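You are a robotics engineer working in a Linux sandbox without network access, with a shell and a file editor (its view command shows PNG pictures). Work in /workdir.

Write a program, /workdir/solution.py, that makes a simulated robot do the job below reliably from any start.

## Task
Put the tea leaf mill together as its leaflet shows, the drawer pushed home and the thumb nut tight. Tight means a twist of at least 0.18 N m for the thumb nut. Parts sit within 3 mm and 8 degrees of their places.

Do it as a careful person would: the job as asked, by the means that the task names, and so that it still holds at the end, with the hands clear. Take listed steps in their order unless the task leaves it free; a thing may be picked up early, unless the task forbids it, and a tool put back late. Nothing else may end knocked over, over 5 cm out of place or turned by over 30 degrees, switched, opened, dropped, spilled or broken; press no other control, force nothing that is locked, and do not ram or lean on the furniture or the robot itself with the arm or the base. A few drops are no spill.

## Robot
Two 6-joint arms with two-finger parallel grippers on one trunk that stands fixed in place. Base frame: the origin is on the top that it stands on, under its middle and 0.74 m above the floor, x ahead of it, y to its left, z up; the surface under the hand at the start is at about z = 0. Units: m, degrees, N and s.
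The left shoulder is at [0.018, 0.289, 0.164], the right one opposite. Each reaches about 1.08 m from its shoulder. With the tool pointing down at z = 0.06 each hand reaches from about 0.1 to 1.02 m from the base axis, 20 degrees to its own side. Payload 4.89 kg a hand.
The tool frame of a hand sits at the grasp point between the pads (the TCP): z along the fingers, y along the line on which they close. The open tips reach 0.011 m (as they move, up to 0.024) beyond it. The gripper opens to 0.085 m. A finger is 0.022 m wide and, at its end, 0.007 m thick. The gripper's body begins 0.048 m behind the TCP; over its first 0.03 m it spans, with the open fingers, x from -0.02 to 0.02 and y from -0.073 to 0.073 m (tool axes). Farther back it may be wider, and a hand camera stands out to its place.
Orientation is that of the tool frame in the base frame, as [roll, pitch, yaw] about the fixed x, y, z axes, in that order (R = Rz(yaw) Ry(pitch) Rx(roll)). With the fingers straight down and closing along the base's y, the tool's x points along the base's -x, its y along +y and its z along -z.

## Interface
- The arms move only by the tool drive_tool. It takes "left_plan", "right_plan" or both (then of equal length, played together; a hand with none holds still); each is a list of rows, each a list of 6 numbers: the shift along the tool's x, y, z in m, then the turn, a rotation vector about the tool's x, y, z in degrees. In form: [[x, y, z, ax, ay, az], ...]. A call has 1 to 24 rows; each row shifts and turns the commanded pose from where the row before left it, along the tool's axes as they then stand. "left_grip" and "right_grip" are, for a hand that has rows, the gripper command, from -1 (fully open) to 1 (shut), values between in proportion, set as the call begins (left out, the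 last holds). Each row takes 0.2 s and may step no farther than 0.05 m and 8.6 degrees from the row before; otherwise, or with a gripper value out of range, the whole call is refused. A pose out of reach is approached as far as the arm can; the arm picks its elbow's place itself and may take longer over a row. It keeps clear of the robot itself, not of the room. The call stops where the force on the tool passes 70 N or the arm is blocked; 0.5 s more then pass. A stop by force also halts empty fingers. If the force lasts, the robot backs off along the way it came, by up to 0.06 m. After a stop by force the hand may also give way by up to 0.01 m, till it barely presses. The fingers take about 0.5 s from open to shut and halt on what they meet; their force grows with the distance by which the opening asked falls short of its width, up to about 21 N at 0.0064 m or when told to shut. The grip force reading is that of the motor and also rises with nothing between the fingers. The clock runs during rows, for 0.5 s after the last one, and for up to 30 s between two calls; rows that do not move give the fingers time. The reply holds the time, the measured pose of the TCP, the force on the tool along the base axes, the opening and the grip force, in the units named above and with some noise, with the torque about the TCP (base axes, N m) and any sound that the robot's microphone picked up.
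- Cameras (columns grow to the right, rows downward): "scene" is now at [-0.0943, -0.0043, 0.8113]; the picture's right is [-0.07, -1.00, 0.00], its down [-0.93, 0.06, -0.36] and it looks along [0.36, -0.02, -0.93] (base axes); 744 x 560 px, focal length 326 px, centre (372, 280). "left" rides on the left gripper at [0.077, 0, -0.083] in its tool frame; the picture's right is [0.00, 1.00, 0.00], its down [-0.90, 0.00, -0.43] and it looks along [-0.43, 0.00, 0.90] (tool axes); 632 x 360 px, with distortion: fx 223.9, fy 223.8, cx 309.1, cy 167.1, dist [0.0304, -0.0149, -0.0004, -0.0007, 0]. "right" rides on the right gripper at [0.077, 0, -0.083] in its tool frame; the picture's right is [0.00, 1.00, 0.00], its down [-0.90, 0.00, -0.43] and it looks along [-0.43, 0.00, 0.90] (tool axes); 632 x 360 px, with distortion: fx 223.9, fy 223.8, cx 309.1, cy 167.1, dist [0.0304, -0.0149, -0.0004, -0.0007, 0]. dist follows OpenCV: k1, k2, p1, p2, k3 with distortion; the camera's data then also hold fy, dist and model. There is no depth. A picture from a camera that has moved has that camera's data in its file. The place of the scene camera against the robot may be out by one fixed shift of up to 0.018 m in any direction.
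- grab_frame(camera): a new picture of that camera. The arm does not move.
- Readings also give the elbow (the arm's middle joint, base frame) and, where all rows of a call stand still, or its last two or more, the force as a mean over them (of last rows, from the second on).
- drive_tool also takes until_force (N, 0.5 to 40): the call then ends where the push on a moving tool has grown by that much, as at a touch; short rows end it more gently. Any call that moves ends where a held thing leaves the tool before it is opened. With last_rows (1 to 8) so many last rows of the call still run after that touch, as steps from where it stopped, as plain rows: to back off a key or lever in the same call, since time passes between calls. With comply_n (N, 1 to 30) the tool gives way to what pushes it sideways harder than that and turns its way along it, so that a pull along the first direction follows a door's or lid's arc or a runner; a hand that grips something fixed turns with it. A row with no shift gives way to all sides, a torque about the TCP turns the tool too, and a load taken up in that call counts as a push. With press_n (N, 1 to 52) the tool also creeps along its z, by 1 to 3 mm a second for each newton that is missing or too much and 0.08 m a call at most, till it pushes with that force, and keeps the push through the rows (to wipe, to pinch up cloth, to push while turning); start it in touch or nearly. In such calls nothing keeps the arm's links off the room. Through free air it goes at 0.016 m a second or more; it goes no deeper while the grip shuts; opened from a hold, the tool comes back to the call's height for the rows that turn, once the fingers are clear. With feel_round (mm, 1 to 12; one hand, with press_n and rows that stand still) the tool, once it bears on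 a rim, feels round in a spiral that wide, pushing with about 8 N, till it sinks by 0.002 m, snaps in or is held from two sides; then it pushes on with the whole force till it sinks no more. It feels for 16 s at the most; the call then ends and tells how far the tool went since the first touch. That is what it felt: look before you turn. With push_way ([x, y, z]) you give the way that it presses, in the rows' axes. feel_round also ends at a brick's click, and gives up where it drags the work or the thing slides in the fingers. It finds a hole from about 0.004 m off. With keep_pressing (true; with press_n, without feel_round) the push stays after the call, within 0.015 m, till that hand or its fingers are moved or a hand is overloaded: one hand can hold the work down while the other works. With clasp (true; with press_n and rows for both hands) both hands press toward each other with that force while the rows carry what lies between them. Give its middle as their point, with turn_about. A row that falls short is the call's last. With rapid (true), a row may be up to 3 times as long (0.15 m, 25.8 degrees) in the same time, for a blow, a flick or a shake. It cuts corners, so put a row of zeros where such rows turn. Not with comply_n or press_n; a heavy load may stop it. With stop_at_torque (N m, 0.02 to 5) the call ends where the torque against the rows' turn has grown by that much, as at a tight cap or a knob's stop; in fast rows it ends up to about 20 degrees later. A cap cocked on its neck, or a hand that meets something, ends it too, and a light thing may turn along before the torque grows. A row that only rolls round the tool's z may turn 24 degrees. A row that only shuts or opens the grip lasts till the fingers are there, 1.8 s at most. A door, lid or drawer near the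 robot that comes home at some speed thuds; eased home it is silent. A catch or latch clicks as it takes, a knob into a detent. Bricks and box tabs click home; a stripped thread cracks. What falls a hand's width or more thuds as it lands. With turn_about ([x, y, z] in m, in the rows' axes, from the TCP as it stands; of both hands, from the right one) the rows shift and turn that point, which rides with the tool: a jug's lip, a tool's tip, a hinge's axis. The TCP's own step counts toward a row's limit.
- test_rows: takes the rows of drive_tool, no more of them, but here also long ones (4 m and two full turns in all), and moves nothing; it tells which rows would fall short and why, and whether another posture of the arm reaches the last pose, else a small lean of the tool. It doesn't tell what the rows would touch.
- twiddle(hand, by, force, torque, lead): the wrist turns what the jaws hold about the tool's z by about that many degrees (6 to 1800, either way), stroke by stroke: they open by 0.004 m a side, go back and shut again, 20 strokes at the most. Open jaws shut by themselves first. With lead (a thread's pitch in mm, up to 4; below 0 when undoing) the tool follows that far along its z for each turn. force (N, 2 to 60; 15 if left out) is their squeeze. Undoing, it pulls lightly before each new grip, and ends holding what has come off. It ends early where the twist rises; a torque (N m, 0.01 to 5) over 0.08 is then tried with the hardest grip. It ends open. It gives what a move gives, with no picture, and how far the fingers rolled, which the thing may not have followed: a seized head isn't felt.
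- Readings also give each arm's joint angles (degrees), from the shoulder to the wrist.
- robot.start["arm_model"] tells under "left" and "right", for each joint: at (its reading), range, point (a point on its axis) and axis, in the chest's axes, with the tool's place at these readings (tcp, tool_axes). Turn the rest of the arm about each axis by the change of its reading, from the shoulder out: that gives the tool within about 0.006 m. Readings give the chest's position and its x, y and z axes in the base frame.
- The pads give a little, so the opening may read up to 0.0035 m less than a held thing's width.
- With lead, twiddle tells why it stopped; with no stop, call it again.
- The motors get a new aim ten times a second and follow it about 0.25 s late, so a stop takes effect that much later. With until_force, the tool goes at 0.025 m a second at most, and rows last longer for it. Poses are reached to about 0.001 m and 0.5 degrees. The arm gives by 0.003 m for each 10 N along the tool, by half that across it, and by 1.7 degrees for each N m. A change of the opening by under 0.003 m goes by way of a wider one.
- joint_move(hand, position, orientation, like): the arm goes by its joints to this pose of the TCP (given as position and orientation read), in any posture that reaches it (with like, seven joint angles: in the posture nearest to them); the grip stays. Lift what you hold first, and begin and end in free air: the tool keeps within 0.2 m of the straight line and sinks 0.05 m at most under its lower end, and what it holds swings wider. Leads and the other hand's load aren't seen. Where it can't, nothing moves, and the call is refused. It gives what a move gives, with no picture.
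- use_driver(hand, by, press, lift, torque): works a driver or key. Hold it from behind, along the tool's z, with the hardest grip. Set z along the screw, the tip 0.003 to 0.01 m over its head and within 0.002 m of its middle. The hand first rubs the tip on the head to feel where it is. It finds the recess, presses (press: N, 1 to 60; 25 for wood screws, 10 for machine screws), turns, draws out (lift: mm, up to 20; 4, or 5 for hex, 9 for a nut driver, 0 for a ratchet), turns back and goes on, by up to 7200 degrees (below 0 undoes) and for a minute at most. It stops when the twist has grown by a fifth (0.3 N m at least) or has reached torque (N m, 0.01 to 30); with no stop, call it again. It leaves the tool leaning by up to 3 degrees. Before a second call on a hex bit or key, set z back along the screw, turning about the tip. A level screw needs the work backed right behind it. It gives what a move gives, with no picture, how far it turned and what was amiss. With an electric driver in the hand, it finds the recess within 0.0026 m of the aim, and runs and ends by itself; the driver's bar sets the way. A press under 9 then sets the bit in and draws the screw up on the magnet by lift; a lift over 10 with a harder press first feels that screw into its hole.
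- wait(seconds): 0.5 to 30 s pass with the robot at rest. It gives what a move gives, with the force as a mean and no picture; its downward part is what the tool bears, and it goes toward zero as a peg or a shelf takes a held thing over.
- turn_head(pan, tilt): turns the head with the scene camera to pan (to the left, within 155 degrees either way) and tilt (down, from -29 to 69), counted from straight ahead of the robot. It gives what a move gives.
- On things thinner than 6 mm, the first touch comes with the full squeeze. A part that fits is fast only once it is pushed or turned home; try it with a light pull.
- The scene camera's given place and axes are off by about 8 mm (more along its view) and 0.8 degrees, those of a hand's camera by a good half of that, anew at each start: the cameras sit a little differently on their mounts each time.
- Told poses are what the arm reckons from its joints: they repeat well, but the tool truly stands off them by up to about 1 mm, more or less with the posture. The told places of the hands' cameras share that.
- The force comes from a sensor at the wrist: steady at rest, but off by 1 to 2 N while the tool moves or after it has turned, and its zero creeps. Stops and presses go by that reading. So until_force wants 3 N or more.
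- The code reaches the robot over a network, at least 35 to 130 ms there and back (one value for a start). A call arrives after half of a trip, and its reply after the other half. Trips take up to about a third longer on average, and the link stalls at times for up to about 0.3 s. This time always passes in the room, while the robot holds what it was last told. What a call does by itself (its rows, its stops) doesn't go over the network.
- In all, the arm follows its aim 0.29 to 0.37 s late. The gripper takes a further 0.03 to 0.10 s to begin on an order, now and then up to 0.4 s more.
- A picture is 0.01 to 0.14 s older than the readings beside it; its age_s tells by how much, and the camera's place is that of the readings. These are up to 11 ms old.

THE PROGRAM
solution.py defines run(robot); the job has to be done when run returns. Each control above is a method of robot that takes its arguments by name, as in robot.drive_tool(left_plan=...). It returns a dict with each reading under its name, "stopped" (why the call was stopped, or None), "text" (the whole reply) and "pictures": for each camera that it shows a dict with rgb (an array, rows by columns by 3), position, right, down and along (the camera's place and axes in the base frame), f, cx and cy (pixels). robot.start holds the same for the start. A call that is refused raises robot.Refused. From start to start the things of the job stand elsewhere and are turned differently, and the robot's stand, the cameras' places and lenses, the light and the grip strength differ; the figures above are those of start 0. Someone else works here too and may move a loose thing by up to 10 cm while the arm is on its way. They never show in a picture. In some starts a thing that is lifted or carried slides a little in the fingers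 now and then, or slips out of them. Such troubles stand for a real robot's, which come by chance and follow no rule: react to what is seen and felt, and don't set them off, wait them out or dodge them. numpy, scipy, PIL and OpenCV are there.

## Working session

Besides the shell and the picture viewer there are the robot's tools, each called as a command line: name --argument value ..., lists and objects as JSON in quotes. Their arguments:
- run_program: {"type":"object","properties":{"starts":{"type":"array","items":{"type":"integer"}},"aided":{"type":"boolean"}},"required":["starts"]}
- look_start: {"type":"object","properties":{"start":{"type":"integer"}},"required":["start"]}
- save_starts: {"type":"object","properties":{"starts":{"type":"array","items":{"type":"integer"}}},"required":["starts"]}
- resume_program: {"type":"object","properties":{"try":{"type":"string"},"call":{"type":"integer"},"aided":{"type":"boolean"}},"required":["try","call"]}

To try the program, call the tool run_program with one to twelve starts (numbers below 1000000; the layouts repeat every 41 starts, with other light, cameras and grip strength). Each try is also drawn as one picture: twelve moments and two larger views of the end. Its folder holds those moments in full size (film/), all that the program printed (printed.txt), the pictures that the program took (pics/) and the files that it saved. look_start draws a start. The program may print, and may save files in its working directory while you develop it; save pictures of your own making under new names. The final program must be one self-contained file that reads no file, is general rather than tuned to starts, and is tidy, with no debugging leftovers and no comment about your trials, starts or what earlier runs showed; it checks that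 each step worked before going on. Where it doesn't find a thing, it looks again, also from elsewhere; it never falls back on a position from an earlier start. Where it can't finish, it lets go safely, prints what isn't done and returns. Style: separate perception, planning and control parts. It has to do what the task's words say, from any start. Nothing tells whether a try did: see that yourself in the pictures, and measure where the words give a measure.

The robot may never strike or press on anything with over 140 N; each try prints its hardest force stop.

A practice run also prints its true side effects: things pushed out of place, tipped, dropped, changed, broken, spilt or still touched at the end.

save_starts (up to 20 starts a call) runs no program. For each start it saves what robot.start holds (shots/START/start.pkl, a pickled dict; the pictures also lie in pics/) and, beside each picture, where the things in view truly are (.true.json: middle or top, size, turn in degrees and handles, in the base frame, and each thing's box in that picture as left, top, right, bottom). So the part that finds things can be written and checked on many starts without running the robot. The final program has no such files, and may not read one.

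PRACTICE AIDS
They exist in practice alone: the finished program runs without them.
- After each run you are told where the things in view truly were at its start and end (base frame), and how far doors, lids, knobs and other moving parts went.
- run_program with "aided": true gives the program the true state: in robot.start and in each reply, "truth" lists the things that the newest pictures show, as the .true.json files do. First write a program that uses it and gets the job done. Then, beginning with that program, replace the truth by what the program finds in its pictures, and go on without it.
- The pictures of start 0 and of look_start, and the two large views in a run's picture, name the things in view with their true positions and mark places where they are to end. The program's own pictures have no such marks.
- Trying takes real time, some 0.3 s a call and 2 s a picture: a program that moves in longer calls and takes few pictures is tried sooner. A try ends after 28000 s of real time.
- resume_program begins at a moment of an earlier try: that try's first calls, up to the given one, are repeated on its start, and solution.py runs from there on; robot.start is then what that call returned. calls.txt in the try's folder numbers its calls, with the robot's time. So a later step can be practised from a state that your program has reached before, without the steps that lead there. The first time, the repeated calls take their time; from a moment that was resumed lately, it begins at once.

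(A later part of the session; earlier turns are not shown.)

```bash
cd /workdir; sed -n 420,540p src/c_perception.py; cat src/f_job.py
```

```text
                if other and other.quality > bar:
                    form, body, bar = other_form, other, other.quality
        if body and body.quality > 0.15:
            shown[part] = body
            blur = view.blur(body.place(form.middle))
            if form not in world.places or blur < 0.004 or np.linalg.norm(body.place.p - believed.p) > 1.5 * blur:
                world.put(form, Frame.upright(*body.place.p[:2], 0, body.place.yaw))
        elif colour < -0.3 and share > 0.4:
            world.forget(part)
    return shown


def attitude(world, part, views):
    """The form and the place of a tumbled part that agree best with these close views; None if none does."""
    others, near = bodies_of(world, but=[part]), world.last_seen[part]
    guesses = [(form, body.place) for view, form in itertools.product(views, part.forms)
               for body in next(Search(view, world.table, others).candidates(form, form.shape, near), ())]
    flat, leaning = ((5, 5, 0.5, 0, 0, 5), 0.004, 0.6), ((6, 6, 6, 12, 12, 12), 0.008, 0.5)
    for slack, reach, least in (flat, leaning):
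        fits = [(form, fit_edges(views, [Body(form.shape, place, slack)], others, reach,
                                 view_slack=(0.4, 0.4, 0.4, 0.07, 0.07, 0.07))[0][0]) for form, place in guesses]
        fits = [(form, body) for form, body in fits if body.support > least and body.place.lean < 25]
        if fits:
            form, body = max(fits, key=lambda fit: fit[1].points * (3 * fit[1].support - 1))  # edges found count double
            return form, Frame.upright(*body.place(form.middle)[:2], 0, body.place.yaw) * Frame(form.middle * (-1, -1, 0))
    return None


def calibrate(world, views):
    """How the camera of these views of the mill truly sits against its told place; None if they do not agree."""
    places = [take_in(world, view).get(MILL) for view in views]
    if not all(places):
        return None
    middle = Frame(np.mean([body.place.p for body in places], axis=0) * (1, 1, 0), world.places[MILL].R)
    (mill,), mount = fit_edges(views, [Body(world.shape(MILL), middle, (10, 10, 0, 0, 0, 3))], bodies_of(world, but=[MILL]),
                               0.014, mount_slack=(6, 6, 6, 1, 1, 1))
    world.put(MILL, mill.place)
    for reach in (0.005, 0.003):
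        things = set()
        for view in views:
            view.aim(mount)
            things.update(take_in(world, view))
        bodies = [Body(world.shape(thing), world.places[thing], (5, 5, 0, 0, 0, 3)) for thing in things & {*world.places}]
        _, change = fit_edges(views, bodies, bodies_of(world, but=things), reach,
                              mount_slack=(4, 4, 4, 0.8, 0.8, 0.8), view_slack=(0.4, 0.4, 0.4, 0.07, 0.07, 0.07))
        mount = mount * change
    for view in views:
        view.aim(mount)
    places = [take_in(world, view).get(MILL) for view in views]
    agree = all(places) and np.ptp([body.place.p for body in places], axis=0).max() < 0.003
    return mount if agree else None


def slot_signs(view, mill):
    """For each quarter turn of the mill: how well the view shows its front, and how unlike its sides the middle is."""
    hue, saturation, brightness = view.colours
    images = saturation * np.cos(np.radians(hue)), saturation * np.sin(np.radians(hue)), brightness
    signs = np.zeros((4, 2))
    for quarter in range(4):
        place = mill * Frame.upright(0, 0, 0, 90 * quarter)
        sight = view.frame.p - place((0, -0.054, 0.04))
        pixels = view.project(place([[[(x, y, z) for x in xs for z in np.linspace(*zs, 5)]
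                                      for xs in (np.linspace(-0.02, 0.02, 6), (-0.046, -0.042, -0.038, 0.038, 0.042, 0.046))]
                                     for y, zs in ((-0.0527, (0.02, 0.04)), (-0.0553, (0.058, 0.067)))]))
        facing = -unit(sight) @ place.R[:, 1]
        if facing > 0.2 and view.lookup(view.open, pixels).all():
            means = np.stack([view.lookup(image, pixels).mean(axis=2) for image in images], axis=-1)
            signs[quarter] = facing / np.linalg.norm(sight), np.linalg.norm(means[:, 0] - means[:, 1], axis=1).sum()
    return signs


def front_of(signs):
    """The quarter turn that brings the mill's frame round to its slot, from the signs of some views; None if unclear."""
    signs = np.array([np.zeros((4, 2)), *signs])
    weights, contrasts = signs[signs[..., 0].argmax(axis=0), np.arange(4)].T
    contrasts = np.where(weights > 0.6, contrasts, 0.3)
    *_, second, best = np.argsort(contrasts)
    return best if contrasts[best] > contrasts[second] + 0.12 else None


def follow_load(view, load, others):
    """The body of a held part, which may have slid down or swung between the pads; the load is brought up to date.

    Only the change since the first view counts, so the errors of the camera and of the shape drop out.
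    """
    def fit(shape, place, slack, reach=0.003):
        return fit_edges([view], [Body(shape, place, slack)], others, reach)[0][0]

    if not load.looked:
        slack = (3, 3, 3, 2, 2, 0 if load.form.round else 1)
        load.looked = view.hand.inverse() * fit(load.form.shape, view.hand * load.in_tool, slack, 0.004).place
    pads = view.hand * load.pads
    shape = load.form.shape.at(load.pads.inverse() * load.slip * load.looked)
    still = fit(shape, pads, (0,) * 6)
    moved = max((fit(shape, pads * Frame.twist((0, 0, -slide, 0, np.radians(swing), 0)), (0.3, 0, 4, 0, 4, 0))
                 for slide, swing in [(0, 0), *itertools.product((0.002, 0.005, 0.009), (0, 4, -4))]),
                key=lambda body: body.support)
    if moved.support > max(still.support + 0.04, 0.6):
        load.slip = view.hand.inverse() * moved.place * load.pads.inverse() * load.slip
    return Body(load.form.shape, view.hand * load.slip * load.looked, support=max(still.support, moved.support))


def seat_check(view, world, part):
    """How far a fitted part stands out of its seat, the way that it went in; infinite if the mill looks as if without it."""
    def fit(body, *others):
        return fit_edges([view], [body], others, 0.004)[0][0]

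    rest = mill_shape(tuple(other for other in world.fitted if other is not part))
    bare = fit(Body(rest, world.places[MILL], (2, 2, 0, 0, 0, 1)))
    seat = bare.place * Frame(part.seat)
    if part is DRAWER:
        out, farthest, slack = -AXES[Y], 0.065, (0.3, 5, 0.3, 0, 0, 0)
    else:
        out, farthest, slack = UP, SPINDLE_TIP - part.seat[2], (0.3, 0.3, 4, 1, 1, 0 if part.round else 5)
    body = max((fit(Body(part.shape, seat * Frame(out * distance), slack), bare)
                for distance in np.arange(0, farthest + 0.003, 0.006)), key=lambda body: body.support)
    gain = body.merit + fit(Body(rest, bare.place), body).merit - fit(Body(rest, bare.place)).merit
    return seat.local(body.place.p) @ out if gain > 0.25 * body.points > 4 else np.inf


# =============================================================================
# The job
# =============================================================================


class Job:
    """Fits the parts one by one. Each step is chosen from what is known at the time, so a setback only costs a step."""

    SETBACKS = 20  # for one part
    CAUTIONS = (0.0, 0.008, 0.0, 0.016)  # by turns, so that a way that has failed is not just tried again
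    GIVE = 1.5  # N: the push from the side that a part gives way to as it goes in
    SNUG = 0.1  # N m: the nut has begun to bear
    TIGHT = 0.25  # N m: what the nut needs, and what the wrist's reading may be out by

    def __init__(self, robot):
        self.link, self.world = Link(robot), World()
        self.hands = Hands(self.link, self.world)
        self.eyes = Eyes(self.link, self.hands, self.world)
        self.planner = self.hands.planner
        self.plays = itertools.cycle((0.001, 0.003, -0.001))  # how high over the slot's floor each try holds the drawer

    def do(self):
        """Returns the parts that could not be fitted."""
        for number, part in enumerate((*STEPS, DRAWER)):  # at the end, the drawer must still be home
            if not self.persist(lambda: self.fit(part), self.SETBACKS):
                return STEPS[number:] or (part,)
        return ()

    def persist(self, action, tries):
        for self.world.caution in itertools.islice(itertools.cycle(self.CAUTIONS), tries):
            try:
                self.get_clear()
                action()
                return True
            except (Setback, self.link.robot.Refused) as setback:
                print("Setback:", setback)
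        return False

    def get_clear(self):
        """Lifts the hands out of the work, and forgets what they no longer hold."""
        for side, arm in self.hands.arms.items():
            load = self.world.loads.get(side)
            if load and not arm.holds(load.hold):
                self.release(arm, load)
                self.world.lose(load.part, arm.frame.p)
            self.hands.withdraw(side)

    def let_go(self):
        """Sets down whatever is still held."""
        for side, load in list(self.world.loads.items()):
            self.park(side, load)

    def fit(self, part):
        for _ in range(15):
            if part in self.world.fitted and MILL in self.world.places:
                return self.check(part)
            self.next_step(part)
        raise Setback(f"the {part.name} gets no nearer to its seat")

    def next_step(self, part):
        world, eyes, planner = self.world, self.eyes, self.planner
        if LEAFLET not in world.places:
            eyes.survey()
        elif MILL not in world.places:
            eyes.seek(MILL)
        elif not eyes.mounts[SIDES[0]]:
            eyes.find_front(eyes.calibrate(SIDES[0]))
        elif not world.front_known:
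            eyes.find_front()
        elif world.loads:
            (side, load), = world.loads.items()
            choice = load.for_fitting and not load.spoilt and planner.fitting(side, load)
            if choice:
                (self.slide_in if part is DRAWER else self.put_on)(choice, load)
            else:
                self.park(side, load)
        elif not world.form(part):
            if world.lost_at_mill(part) and np.isfinite(eyes.seating(part)):
                world.fitted += (part,)
            else:
                eyes.seek(part)
        elif part in world.tumbled:
            eyes.inspect(part)
        elif HOPPER not in world.fitted and not all(map(planner.at_seat, self.to_fit)):
            self.turn_mill(expect(planner.mill_move(self.to_fit), "there is no room round the mill"))
        else:
            self.fetch(world.form(part))

    @property
    def to_fit(self):
        return [part for part in STEPS if part not in self.world.fitted]

    def fetch(self, form):
        grasp = self.planner.direct(form) or self.planner.relay(form)
        if not grasp:
            self.world.forget(form.part)
            raise Setback(f"the {form.name} cannot be reached where it seems to be")
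        if self.eyes.mounts[grasp.choice.side]:
            self.take(grasp.choice, grasp.load)
        else:
            self.eyes.calibrate(grasp.choice.side)

    def take(self, choice, load):
        """Takes a part up from the table."""
        world, part, hold, side = self.world, load.part, load.hold, choice.side
        form = world.form(part)
        planned = world.places[form]
        arm = self.hands.reach(choice)
        arm.open(gape(hold))
        try:
            for backs in ((0.07, 0.05), (0.0,)):
                self.eyes.see(side, form)
                place = world.places[form]
                grip = carried(choice.way[-1], planned, Frame(place.p, planned.R) if form.round else place)
                self.hands.check_way(side, [backed_off(grip, back) for back in (*backs, 0)], [part])
                met = arm.feel(*(backed_off(grip, back) for back in backs))
                expect(not met, f"the fingers met something over the {part.name}")
            arm.shut()
            if not arm.grips(hold):
                arm.open(gape(hold))
                world.tumbled.add(part)
                raise Setback(f"the fingers missed the {part.name}")
        except Setback:
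            arm.feel(backed_off(arm.state, max(0.08 - arm.state[2], 0)), force=12)
            raise
        load.taken = Frame((arm.frame.inverse() * tool_frame(grip)).p * (1, 0, 1)) * load.taken
        world.loads[side] = load
        world.forget(part)
        self.eyes.look(side)
        arm.move(backed_off(grip, 0.07), choice.way[0], step=0.02)

    def release(self, arm, load):
        arm.open(slack_grip(load.hold))
        del self.world.loads[arm.side]

    def park(self, side, load):
        """Sets a held part down on the table."""
        world, name = self.world, load.part.name
        choice = expect(self.planner.parking(side, load), f"there is no room for the {name}")
        arm = self.hands.reach(choice)
        spot = tool_frame(choice.way[-1]) * load.in_tool
        self.eyes.look(side)
        down = placing_state(load, spot, choice.way[-1][3])
        self.hands.check_way(side, [down], [])
        arm.feel(shifted(down, -UP * 0.001), force=4)
        expect(arm.holds(load.hold) and arm.state[2] < down[2] + 0.02, f"the {name} did not get to the table")
        if isinstance(load.hold, Pinch) or arm.state[2] > down[2] + 0.008:
            world.tumbled.add(load.part)
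        self.release(arm, load)
        world.put(load.form.settled, Frame.upright(*spot.p[:2], 0, spot.yaw))
        arm.move(choice.way[0])
        self.eyes.look(side)

    def turn_mill(self, choice):
        """Takes the mill by its square shank and works it round on the table."""
        world, hold = self.world, MILL.holds[0]
        arm = self.hands.reach(choice)
        arm.open(gape(hold))
        planned = world.places[MILL]
        self.eyes.see(choice.side, MILL)
        mill = world.places[MILL]
        _, grip, *_, goal, _ = choice.way
        grip = carried(grip, planned, mill)
        expect(not arm.feel(grip), "the fingers met something over the mill")
        start = arm.frame
        try:
            arm.shut()
            expect(arm.grips(hold), "the fingers missed the spindle")
            world.front_known = bool(world.fitted)
            arm.move(*stirring(grip, goal), step=0.012)
        finally:
            moved = arm.frame * start.inverse() * mill
            world.put(MILL, Frame.upright(*moved.p[:2], 0, moved.yaw))
            arm.open(gape(hold))
        arm.move(raised(arm.state, PERCH))
        self.eyes.look(choice.side)

    def line_up(self, arm, goal):
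        """Looks and moves in turn, till the hand is at the goal, which follows from the mill and the load as seen."""
        for count in range(5):
            self.eyes.see(arm.side, MILL, may_hide=True)
            state = goal()
            miss = np.abs(state - arm.state)
            if count and miss[:3].max() < 0.002 and miss[3:].max() < 1.5:
                return
            self.hands.check_way(arm.side, [state], [MILL, *self.world.fitted])
            expect(not arm.feel(raised(state, arm.state[2]), state), "the part met something on its way to the mill")
        raise Setback("the part does not come into line with the mill")

    def put_on(self, choice, load):
        """Lowers a held part over the spindle to its seat."""
        world, part = self.world, load.part
        arm = self.hands.reach(choice)
        load.misses += 1

        def state(height):
            return shifted(placing_state(load, world.seat(part), choice.way[0][3]), UP * (height - part.seat[2]))

        def left():
            """How far it has still to go."""
            return arm.state[2] - state(part.seat[2] + part.release)[2]

        self.line_up(arm, lambda: state(SPINDLE_TIP + 0.008))
        push = 5 if part is NUT else 12
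        arm.feel(state(SPINDLE_TIP + 0.004), state(part.seat[2] + part.release - 0.0015), force=push, comply_n=self.GIVE)
        for _ in range(2):
            if arm.holds(load.hold) and left() > 0.002:
                self.eyes.look(arm.side)
            if arm.holds(load.hold) and left() > 0.002:
                arm.feel_round()
            if arm.holds(load.hold) and left() > 0.002:
                arm.feel(shifted(arm.state, -UP * (left() + 0.0015)), force=push, comply_n=self.GIVE)
        expect(arm.holds(load.hold), f"the {part.name} has slipped out of the fingers")
        expect(left() < 0.003, f"the {part.name} does not go down")
        world.fitted += (part,)
        try:
            if part is NUT:
                self.tighten(arm, load.hold, choice.way[0][3])
        finally:
            self.release(arm, load)
        arm.move(raised(arm.state, choice.way[0][2]), step=0.02)

    def tighten(self, arm, hold, yaw):
        """Screws the held nut down in long strokes, each from this yaw, and twists it tight once it bears."""
        again = shifted(holding_state(hold, self.world.seat(NUT), yaw, 0), UP * 0.001)
        for _ in range(15):
            if arm.roll(yaw - 2 * STROKE, THREAD_LEAD, stop_at_torque=self.SNUG):
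                reply = self.link.call("twiddle", hand=arm.side, by=90, force=15, torque=self.TIGHT, lead=1000 * THREAD_LEAD)
                self.world.nut_tight = "torque asked" in (reply["stopped"] or "")
                if self.world.nut_tight:
                    return
            arm.open(slack_grip(hold))
            arm.roll(yaw)
            arm.move(again)
            arm.shut()
            expect(arm.grips(hold), "the thumb nut has come off")
        raise Setback("the thumb nut does not get tight")

    def slide_in(self, choice, load):
        """Slides the held drawer into its slot as far as the fingers allow, and pushes it home."""
        world, play = self.world, next(self.plays)
        arm = self.hands.reach(choice)
        load.misses += 1

        def states():
            return drawer_states(load, world.places[MILL], choice.way[0][3], play)

        self.line_up(arm, lambda: states()[0])
        mill, (out, inside) = world.places[MILL], states()
        first_depth, last_depth = mill.local([out[:3], inside[:3]])[:, 1]
        way = [at_depth(out, mill, first_depth + 0.005), at_depth(out, mill, first_depth + 0.024)]
        try:
            for depth in (first_depth + 0.024, last_depth):
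                arm.feel(*way, force=10, comply_n=self.GIVE)
                self.eyes.see(arm.side, MILL, may_hide=True)
                mill = world.places[MILL]
                expect(arm.holds(load.hold) and mill.local(arm.state[:3])[1] > depth - 0.004, "the drawer does not go in")
                way = [at_depth(arm.state, mill, last_depth)]
        except Setback:
            arm.feel(at_depth(arm.state, world.last_seen[MILL], first_depth - 0.004), force=10)
            raise
        self.release(arm, load)
        world.fitted += (DRAWER,)
        self.push_home(arm, *choice.way[0][3:])

    def push_home(self, arm, yaw, tilt):
        mill = self.world.places[MILL]
        behind, home = pushing_states(mill, yaw + wrap(4 * (mill.yaw - yaw)) / 4, tilt)
        expect(not arm.feel(behind), "the fingers met something before the drawer")
        arm.shut()
        arm.feel(shifted(home, mill.R[:, 1] * 0.002), force=3)
        clear = shifted(arm.state, -mill.R[:, 1] * 0.015)
        arm.move(clear, step=0.01)
        arm.move(raised(clear, PERCH))
        arm.open()

    def check(self, part):
        """Looks whether a fitted part is in its seat, and sets about mending it if not."""
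        world, out = self.world, self.eyes.seating(part)
        if out < part.leeway and (part is not NUT or world.nut_tight):
            return
        if np.isinf(out):
            world.lose(part, world.seat(part).p)
        elif part is DRAWER:
            choice = expect(self.planner.pushing(), "the drawer's knob cannot be reached")
            self.push_home(self.hands.reach(choice), *choice.way[0][3:])
        else:
            self.take_again(expect(self.planner.at_seat(part), f"the {part.name} cannot be reached"), out)
        raise Setback(f"the {part.name} was not home")

    def take_again(self, grasp, out):
        """Takes hold of a part that stands so far out of its seat: the nut to tighten it, another to put it on anew."""
        world, load, yaw = self.world, grasp.load, grasp.choice.way[0][3]
        part, arm = load.part, self.hands.reach(grasp.choice)
        arm.open(gape(load.hold))
        self.eyes.see(arm.side, MILL, may_hide=True)
        grip = shifted(placing_state(load, world.seat(part), yaw), UP * (out if part is NUT else max(out, part.release)))
        expect(not arm.feel(grip), f"the fingers met something over the {part.name}")
        arm.shut()
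        try:
            expect(arm.grips(load.hold), f"the fingers missed the {part.name}")
            if part is NUT:
                self.tighten(arm, load.hold, yaw)
            else:
                world.unfit(part)
                world.loads[arm.side] = load
        finally:
            if arm.side not in world.loads:
                arm.open(gape(load.hold))


def run(robot):
    job = Job(robot)
    undone = job.do()
    if undone:
        job.persist(job.let_go, 3)
        print("Not done:", ", ".join(part.name for part in undone))
```

```bash
cd /workdir; cat src/e_control.py; cat dev/t_seat2.py dev/data.py
```

```text
# =============================================================================
# Control
# =============================================================================


class Link:
    """Calls the robot and keeps its newest readings."""

    def __init__(self, robot):
        self.robot, self.readings = robot, robot.start

    def call(self, control, **arguments):
        self.readings = getattr(self.robot, control)(**arguments)
        return self.readings


class Arm:
    """Moves one hand along straight ways, by touch where asked."""

    MAX_ROWS = 24
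    LAST_STEP = 0.002  # a short last row ends a move calmly and exactly
    STILL = [0.0] * 6

    def __init__(self, link, side, linkage):
        self.link, self.side, self.linkage = link, side, linkage

    def reading(self, name):
        return self.link.readings[f"{self.side}_{name}"]

    @property
    def opening(self):
        return self.reading("opening")

    @property
    def frame(self):
        return Frame(self.reading("position"),
                     Rotation.from_euler("xyz", self.reading("orientation"), degrees=True).as_matrix())

    @property
    def state(self):
        frame = self.frame
        yaw = azimuth(frame.R[:, 1]) - 90
        tilt = np.degrees(np.arctan2(frame.R[:, 2] @ heading(yaw), -frame.R[2, 2]))
        return self.linkage.unwound([*frame.p, yaw, tilt])

    def drive(self, rows, **options):
        """Returns why it was stopped or fell short, or None."""
        if "grip" in options:
            options[f"{self.side}_grip"] = options.pop("grip")
        reply = self.link.call("drive_tool", **{f"{self.side}_plan": rows}, **options)
        return reply["stopped"] or ("the arm fell short" if "out of reach" in reply["text"] else None)

    def go(self, goals, step, **options):
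        """Goes through the states in straight lines. Returns why it did not get there, or None."""
        way = np.array([self.state, *goals], float)
        states = np.vstack([way[0], *(between(a, b, step, turn=8.0)[1:] for a, b in zip(way, way[1:]))])
        last = states[max(len(states) - 2, 0)] - way[-1]
        length = max(np.linalg.norm(last[:3]), np.linalg.norm(last[3:]) / 400)
        if length > 1.5 * self.LAST_STEP:
            states = np.insert(states, -1, way[-1] + last * self.LAST_STEP / length, axis=0)
        for start in range(1, len(states), self.MAX_ROWS):
            frames = [self.frame, *map(tool_frame, states[start:start + self.MAX_ROWS])]
            steps = [a.inverse() * b for a, b in zip(frames, frames[1:])]
            rows = [[*map(float, s.p), *map(float, Rotation.from_matrix(s.R).as_rotvec(degrees=True))] for s in steps]
            if not options and "fall short" in self.link.robot.test_rows(**{f"{self.side}_plan": rows})["text"]:
                return "the arm would fall short"
            stopped = self.drive(rows, **options)
            if stopped:
                return stopped
        return None

    def move(self, *goals, step=0.025):
        """Goes through the states in free air."""
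        stopped = self.go(goals, step)
        expect(not stopped, stopped)

    def feel(self, *goals, force=5.0, **options):
        """Goes slowly through the states till it meets something; tells whether it did."""
        return bool(self.go(goals, 0.005, until_force=force, **options))

    def roll(self, yaw, lead=0.0, **options):
        """Turns the tool about its own axis to this yaw, as on a thread of this lead. Returns why it was stopped, or None."""
        turn = float(self.state[3] - yaw)
        count = int(abs(turn) // 20) + 1
        return self.drive([[0.0, 0.0, lead * turn / 360, 0.0, 0.0, 0.0], *[[0.0] * 5 + [turn / count]] * count], **options)

    def feel_round(self):
        """Feels round for the way down, with a light push."""
        self.drive([self.STILL] * 2, press_n=8, feel_round=3, push_way=[*map(float, -self.frame.R[2])])

    def grips(self, hold):
        """Whether the shut fingers stand as far apart as they should."""
        return abs(self.opening + 0.0005 - hold.width) < 0.0032

    def holds(self, hold):
        """Whether there is still something between them."""
        return self.opening > 0.3 * hold.width

    def open(self, opening=FULL_OPENING):
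        command = float(np.interp(opening, [0.0, 0.0177, 0.0297, 0.0423, 0.0552, 0.0683, 0.085],
                                  [1.0, 0.6, 0.3, 0.0, -0.3, -0.6, -1.0]))
        self.drive([self.STILL] * 2, grip=command)

    def shut(self):
        self.drive([self.STILL] * 3, grip=1.0)


class Hands:
    """Brings the two hands about the room, each out of the other's way."""

    def __init__(self, link, world):
        model, chest = link.readings["arm_model"], np.array(link.readings["chest position"])
        self.world = world
        self.arms = {side: Arm(link, side, Linkage(model[side], chest)) for side in SIDES}
        self.planner = Planner(world, self.arms)

    def space(self, side):
        return self.planner.space(side, self.arms[side].opening, self.world.loads.get(side))

    def follow(self, side, corners):
        for corner in corners:
            self.arms[side].move(corner, step=0.025 if side in self.world.loads else 0.04)

    def travel(self, side, goal):
        """Goes to the state by a clear way; tells whether there was one."""
        corners = self.space(side).route(self.arms[side].state, self.arms[side].linkage.unwound(goal))
        self.follow(side, corners or ())
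        return bool(corners)

    def reach(self, choice):
        """Clears the other arm away and goes to the first state of the chosen way. Returns the arm."""
        for side, corners in expect(self.planner.moves(choice), "there is no clear way"):
            self.follow(side, corners)
        return self.arms[choice.side]

    def withdraw(self, side):
        arm = self.arms[side]
        for corner in self.space(side).way_out(arm.state):
            if np.linalg.norm((corner - arm.state)[:3]) > 0.01:
                arm.feel(corner, force=12)

    def check_way(self, side, states, touching):
        """That a way, from where the hand is, is still clear."""
        way = [self.arms[side].state, *states]
        states = np.vstack([between(a, b) for a, b in zip(way, way[1:])])
        expect(self.space(side).gaps(states, True, touching).min() > -0.003, "something is in the way")


class Eyes:
    """Takes pictures with the hands' cameras and keeps the world up to date with them."""

    def __init__(self, link, hands, world):
        self.link, self.hands, self.world = link, hands, world
        self.cameras = {side: arm.frame.inverse() * camera_frame(link.readings["pictures"][side])
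                        for side, arm in hands.arms.items()}
        self.mounts = dict.fromkeys(SIDES)  # how each camera truly sits against that, once it is known

    def view(self, side):
        arm, other = self.hands.arms[side], self.hands.arms[OTHER[side]]
        capsules = [*MAST, *arm_capsules(arm.linkage, arm.state)[:6], *arm_capsules(other.linkage, other.state)]
        picture = self.link.robot.grab_frame(camera=side)["pictures"][side]
        return View(picture, arm.frame, arm.opening, self.cameras[side], capsules, self.mounts[side])

    def look(self, side):
        """Takes in a new view and returns it, with the things that it shows."""
        view, load = self.view(side), self.world.loads.get(side)
        return view, take_in(self.world, view, [follow_load(view, load, bodies_of(self.world))] if load else [])

    def see(self, side, thing, within=0.012, may_hide=False):
        """Looks for a thing that should be in view, and insists that it is still much where it was."""
        before = self.world.places[thing]
        _, shown = self.look(side)
        if thing.part not in shown and not may_hide:
            self.world.forget(thing.part)
        change = before.inverse() * self.world.places[thing]
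        expect(np.linalg.norm(change.p[:2]) < within and (thing.round or abs(change.yaw) < 6), f"the {thing.name} has moved")

    def look_from(self, target, bearing, slant, distance, sides=None, close=False):
        """Like look, from a state as near to this as may be; if possible with the hand that is at work."""
        arms = self.hands.arms
        sides = sides or sorted(SIDES, key=lambda side: (not self.mounts[side], arms[side].state[2] > 0.4))
        choice = first(self.hands.planner.viewing(side, target, bearing, slant, distance, close) for side in sides)
        if choice is None:
            return None, {}
        arm = self.hands.reach(choice)
        if close:
            self.look(choice.side)
            self.hands.check_way(choice.side, choice.way[-1:], [])
            expect(not arm.feel(choice.way[-1]), "the hand met something")
        sight = self.look(choice.side)
        if close:
            arm.move(choice.way[0])
        return sight

    def survey(self):
        """Finds the table, the wall, the leaflet and the things of the job from high above."""
        world, arms = self.world, self.hands.arms
        extent = max(max(a[1], b[1]) + radius for a, b, radius in arm_capsules(arms["left"].linkage, arms["left"].state))
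        world.wall = max(world.wall, extent + 0.015)
        for arm in arms.values():
            arm.move(raised(arm.state, 0.44), step=0.04)
        views = []
        for (x, tilt), side in itertools.product(((0.38, 20), (0.335, -20)), reversed(SIDES)):
            if self.hands.travel(side, [x, 0.25 * arms[side].linkage.side, 0.49, 0, tilt]):
                views.append(self.view(side))
        bounds = np.array([view.table_bounds() for view in expect(views, "no lookout can be reached")])
        world.table = np.array([bounds[:, 0].min(axis=0), bounds[:, 1].max(axis=0)])
        world.wall = max(world.wall, np.median(bounds[:, 1, 1]) + 0.005)
        world.put(LEAFLET, expect(find_leaflet(views), "the leaflet is not to be seen"))
        for view in reversed(views):  # those that face the parts first
            take_in(world, view)

    def seek(self, part):
        """Looks for a part from all sides of where it was last seen, and then all over the table."""
        last = self.world.last_seen.get(part)
        lookouts = [(last.p, bearing, 20, 0.36) for bearing in (0, 120, -120)] if last else []
        lookouts += [(np.array([x, y, 0]), azimuth(np.array([x - 0.25, y])), 15, 0.42)
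                     for x in (0.3, 0.08, 0.6) for y in (0, -0.35, 0.35)]
        if not any(part in self.look_from(*lookout)[1] for lookout in lookouts):
            self.world.tumbled.add(part)
            raise Setback(f"the {part.name} is not to be found")

    def inspect(self, part):
        """Looks closely from three sides at a part that may have fallen over, to tell how it lies."""
        world, views = self.world, []
        spot = world.last_seen[part].p
        side = "left" if spot[1] > 0.3 else "right"
        if not self.mounts[side]:
            self.calibrate(side)
        for turn in (0, 80, -80):
            bearing = azimuth(spot - self.hands.arms[side].linkage.base) + turn
            view, shown = self.look_from(world.last_seen[part](part.middle * UP), bearing, 45, 0.2, [side], close=True)
            expect(np.linalg.norm(world.last_seen[part].p - spot) < 0.04, f"the {part.name} has moved")
            views += [view] if view else []
        world.forget(part)
        world.put(*expect(attitude(world, part, views), f"it is not plain how the {part.name} lies"))
        world.tumbled.discard(part)

    def seating(self, part):
        """How far a part stands out of its seat (infinite if it is not there); in doubt, by most of three views."""
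        world, outs = self.world, []
        for turn in (90, 135, 45, 180, 0):
            view, shown = self.look_from(world.seat(part)(part.middle), world.places[MILL].yaw + turn, 35, 0.24)
            outs += [seat_check(view, world, part)] if MILL in shown else []
            if outs and (np.median(outs) < part.leeway or len(outs) == 3):
                return np.median(outs)
        world.forget(MILL)
        raise Setback("the mill is not to be seen")

    def calibrate(self, side):
        """Finds how a camera truly sits, from views of the mill across its four corners."""
        mill, views = self.world.places[MILL], []
        bearing = mill.yaw % 90 - 45
        for turn, slant, distance in ((0, 0, 0.27), (90, 50, 0.3), (0, -25, 0.28), (-90, 50, 0.3)):
            view, shown = self.look_from(mill((0, 0, 0.08)), bearing + turn, slant, distance, [side])
            if MILL in shown:
                expect(np.linalg.norm(shown[MILL].place.p - mill.p) < 0.035, "the mill has moved")
                views.append(view)
        self.mounts[side] = expect(len(views) >= 3 and calibrate(self.world, views), "the views of the mill do not agree")
        return views

    def find_front(self, views=()):
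        """Looks at the mill's sides till it is plain which of them has the slot."""
        world = self.world
        signs = [slot_signs(view, world.places[MILL]) for view in views]
        for turn in (90, 45, 225, 135, 315, 0, 180, 270):
            if front_of(signs) is not None:
                break
            mill = world.places[MILL]
            view, shown = self.look_from(mill((0, 0, 0.06)), mill.yaw + turn, 48, 0.32)
            signs += [slot_signs(view, world.places[MILL])] if MILL in shown else []
        expect(front_of(signs) is not None, "the drawer's slot is not to be seen")
        world.put(MILL, world.places[MILL] * Frame.upright(0, 0, 0, 90 * front_of(signs)))
        world.front_known = True
"""seat_check offline on all logged seating views, with the inner figures"""
from data import *
import sys,re,pickle
def detail(view, world, part):
    def fit(body, *others):
        return fit_edges([view], [body], others, 0.004)[0][0]
    rest = mill_shape(tuple(other for other in world.fitted if other is not part))
    bare = fit(Body(rest, world.places[MILL], (2, 2, 0, 0, 0, 1)))
    seat = bare.place * Frame(part.seat)
    if part is DRAWER: out, farthest, slack = -AXES[Y], 0.065, (0.3, 5, 0.3, 0, 0, 0)
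    else: out, farthest, slack = UP, SPINDLE_TIP - part.seat[2], (0.3, 0.3, 4, 1, 1, 0 if part.round else 5)
    body = max((fit(Body(part.shape, seat * Frame(out * distance), slack), bare) for distance in np.arange(0, farthest + 0.003, 0.006)), key=lambda body: body.support)
    gain = body.merit + fit(Body(rest, bare.place), body).merit - fit(Body(rest, bare.place)).merit
    return body,bare,gain,seat.local(body.place.p) @ out
if __name__=='__main__':
  for run in sys.argv[1:]:
    for l in open(run+'/log.txt'):
        m=re.search(r'picture (v\d+)',l)
        if m: last=m.group(1)
        m=re.match(r'     seat: (.*) out (\S+) (?:true (\[.*\]) tilt (\S+))?',l)
        if m:
            v,W=logged(f'{run}/{last}.pkl'); take_in(W,v); part=BYNAME[m.group(1)]; t=eval(m.group(3) or '[99,99,99]')
            if MILL not in W.places: continue
            b,bare,gain,out=detail(v,W,part)
            print(part.name.split()[-1],'OK ' if np.linalg.norm(t[:3])<4 or part is CRANK and np.linalg.norm(t[:2])<4 and t[2]<3 else 'BAD',run[5:],last,'out %.1f'%(out*1000),'s %.2f n %d g %.2f bare %.2f'%(b.support,b.points,gain/max(b.points,1),bare.support),t[:3],flush=True)
from truth import *
from mont import mont
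import glob,os
_m=load('/workdir/shots/0/start.pkl'); LINK={h:Linkage(_m['arm_model'][h],np.array(_m['chest position'])) for h in SIDES}
class _L: pass
_l=_L(); _l.readings=_m; NOMINAL=Frame(CAMERA_IN_TOOL,(Arm(_l,'right',LINK['right']).frame.inverse()*camera_frame(_m['pictures']['right'])).R)
def view_of(f,offset=None):
    d=load(f); side=d.get('side','right'); l=_L(); l.readings=d['last']; arms={h:Arm(l,h,LINK[h]) for h in SIDES}
    caps=[*MAST,*arm_capsules(LINK[side],arms[side].state)[:6],*arm_capsules(LINK[OTHER[side]],arms[OTHER[side]].state)]
    v=View(d['pic'],arms[side].frame,arms[side].opening,Frame(*d['camera']) if 'camera' in d else NOMINAL,caps,offset); v.side=side; v.name=f[5:-4]
    T={**d.get('known',{}),**{t['name']:t for t in d['truth'] or []}}
    v.truth={BYNAME[n]:true_place(t) for n,t in T.items()}; v.raw={BYNAME[n]:t for n,t in T.items()}; v.inview=[BYNAME[t['name']] for t in d['truth'] or []]
    return v
RUNS=sorted(glob.glob('runs/014_*'),key=lambda p:int(p.split('start')[1]))
def bgr(v,g=0.7): return (255*(v.rgb[...,::-1]/255.)**g).astype(np.uint8).copy()
def crop(v,shape,place,others=(),size=300,pad=12,dots=True,tag=''):
    P,N=outline(v,Body(shape,place),[Body(shape,place),*others],2.0); uv=v.project(place(P)); all_=v.project(place(shape.vertices))
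    c=(all_.min(0)+all_.max(0))/2; r=(all_.max(0)-all_.min(0)).max()/2+pad; k=size/(2*r)
    A=np.array([[k,0,size/2-k*c[0]],[0,k,size/2-k*c[1]]]); im=cv2.warpAffine(bgr(v),A,(size,size),flags=cv2.INTER_CUBIC)
    if len(P) and dots:
        o,s=edges_near(v,uv,N,1.5)
        for p,oo,ss in zip(uv@A[:,:2].T+A[:,2],o,s): cv2.circle(im,tuple(int(round(x)) for x in p),1,(0,255,0) if ss>2.5 and abs(oo)<.9 else (0,0,255),-1)
    cv2.putText(im,tag,(3,12),0,0.4,(0,255,255),1)
    return im
def tw(F): return np.r_[F.p*1000,Rotation.from_matrix(F.R).as_rotvec(degrees=True)]
def thing_of(n): return BYNAME[n] if isinstance(n,str) else tipped(BYNAME[n[0]],*n[1:])
def logged(f):
    """view + world as the program had them"""
    d=load(f); m=d['mount'] and Frame(*d['mount']); v=view_of(f,m)
    W=World(); W.table=d['table']; W.fitted=tuple(BYNAME[n] for n in d['fitted'])
    for n,p in d['places'].items(): W.put(thing_of(n),Frame(*p))
    W.tumbled={BYNAME[n] for n in d.get('tumbled',())}
    for n,p in d.get('last_seen',{}).items(): W.last_seen.setdefault(BYNAME[n],Frame(*p))
    v.step=d['step']; v.load=None
    if d['load']:
        part=thing_of(d['load'][0]); v.load=W.loads[v.side]=Load(part,Hold((0,0,0),d['load'][2],()),Frame(*d['load'][1]))
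    return v,W

def recal(run,side='right'):
    fs=[f for f in sorted(glob.glob(run+'/v*.pkl')) if load(f)['step']=='calibrate' and load(f)['side']==side][:4]
    vs=[logged(f) for f in fs]
    return calibrate(vs[-1][1],[v for v,_ in vs])
```

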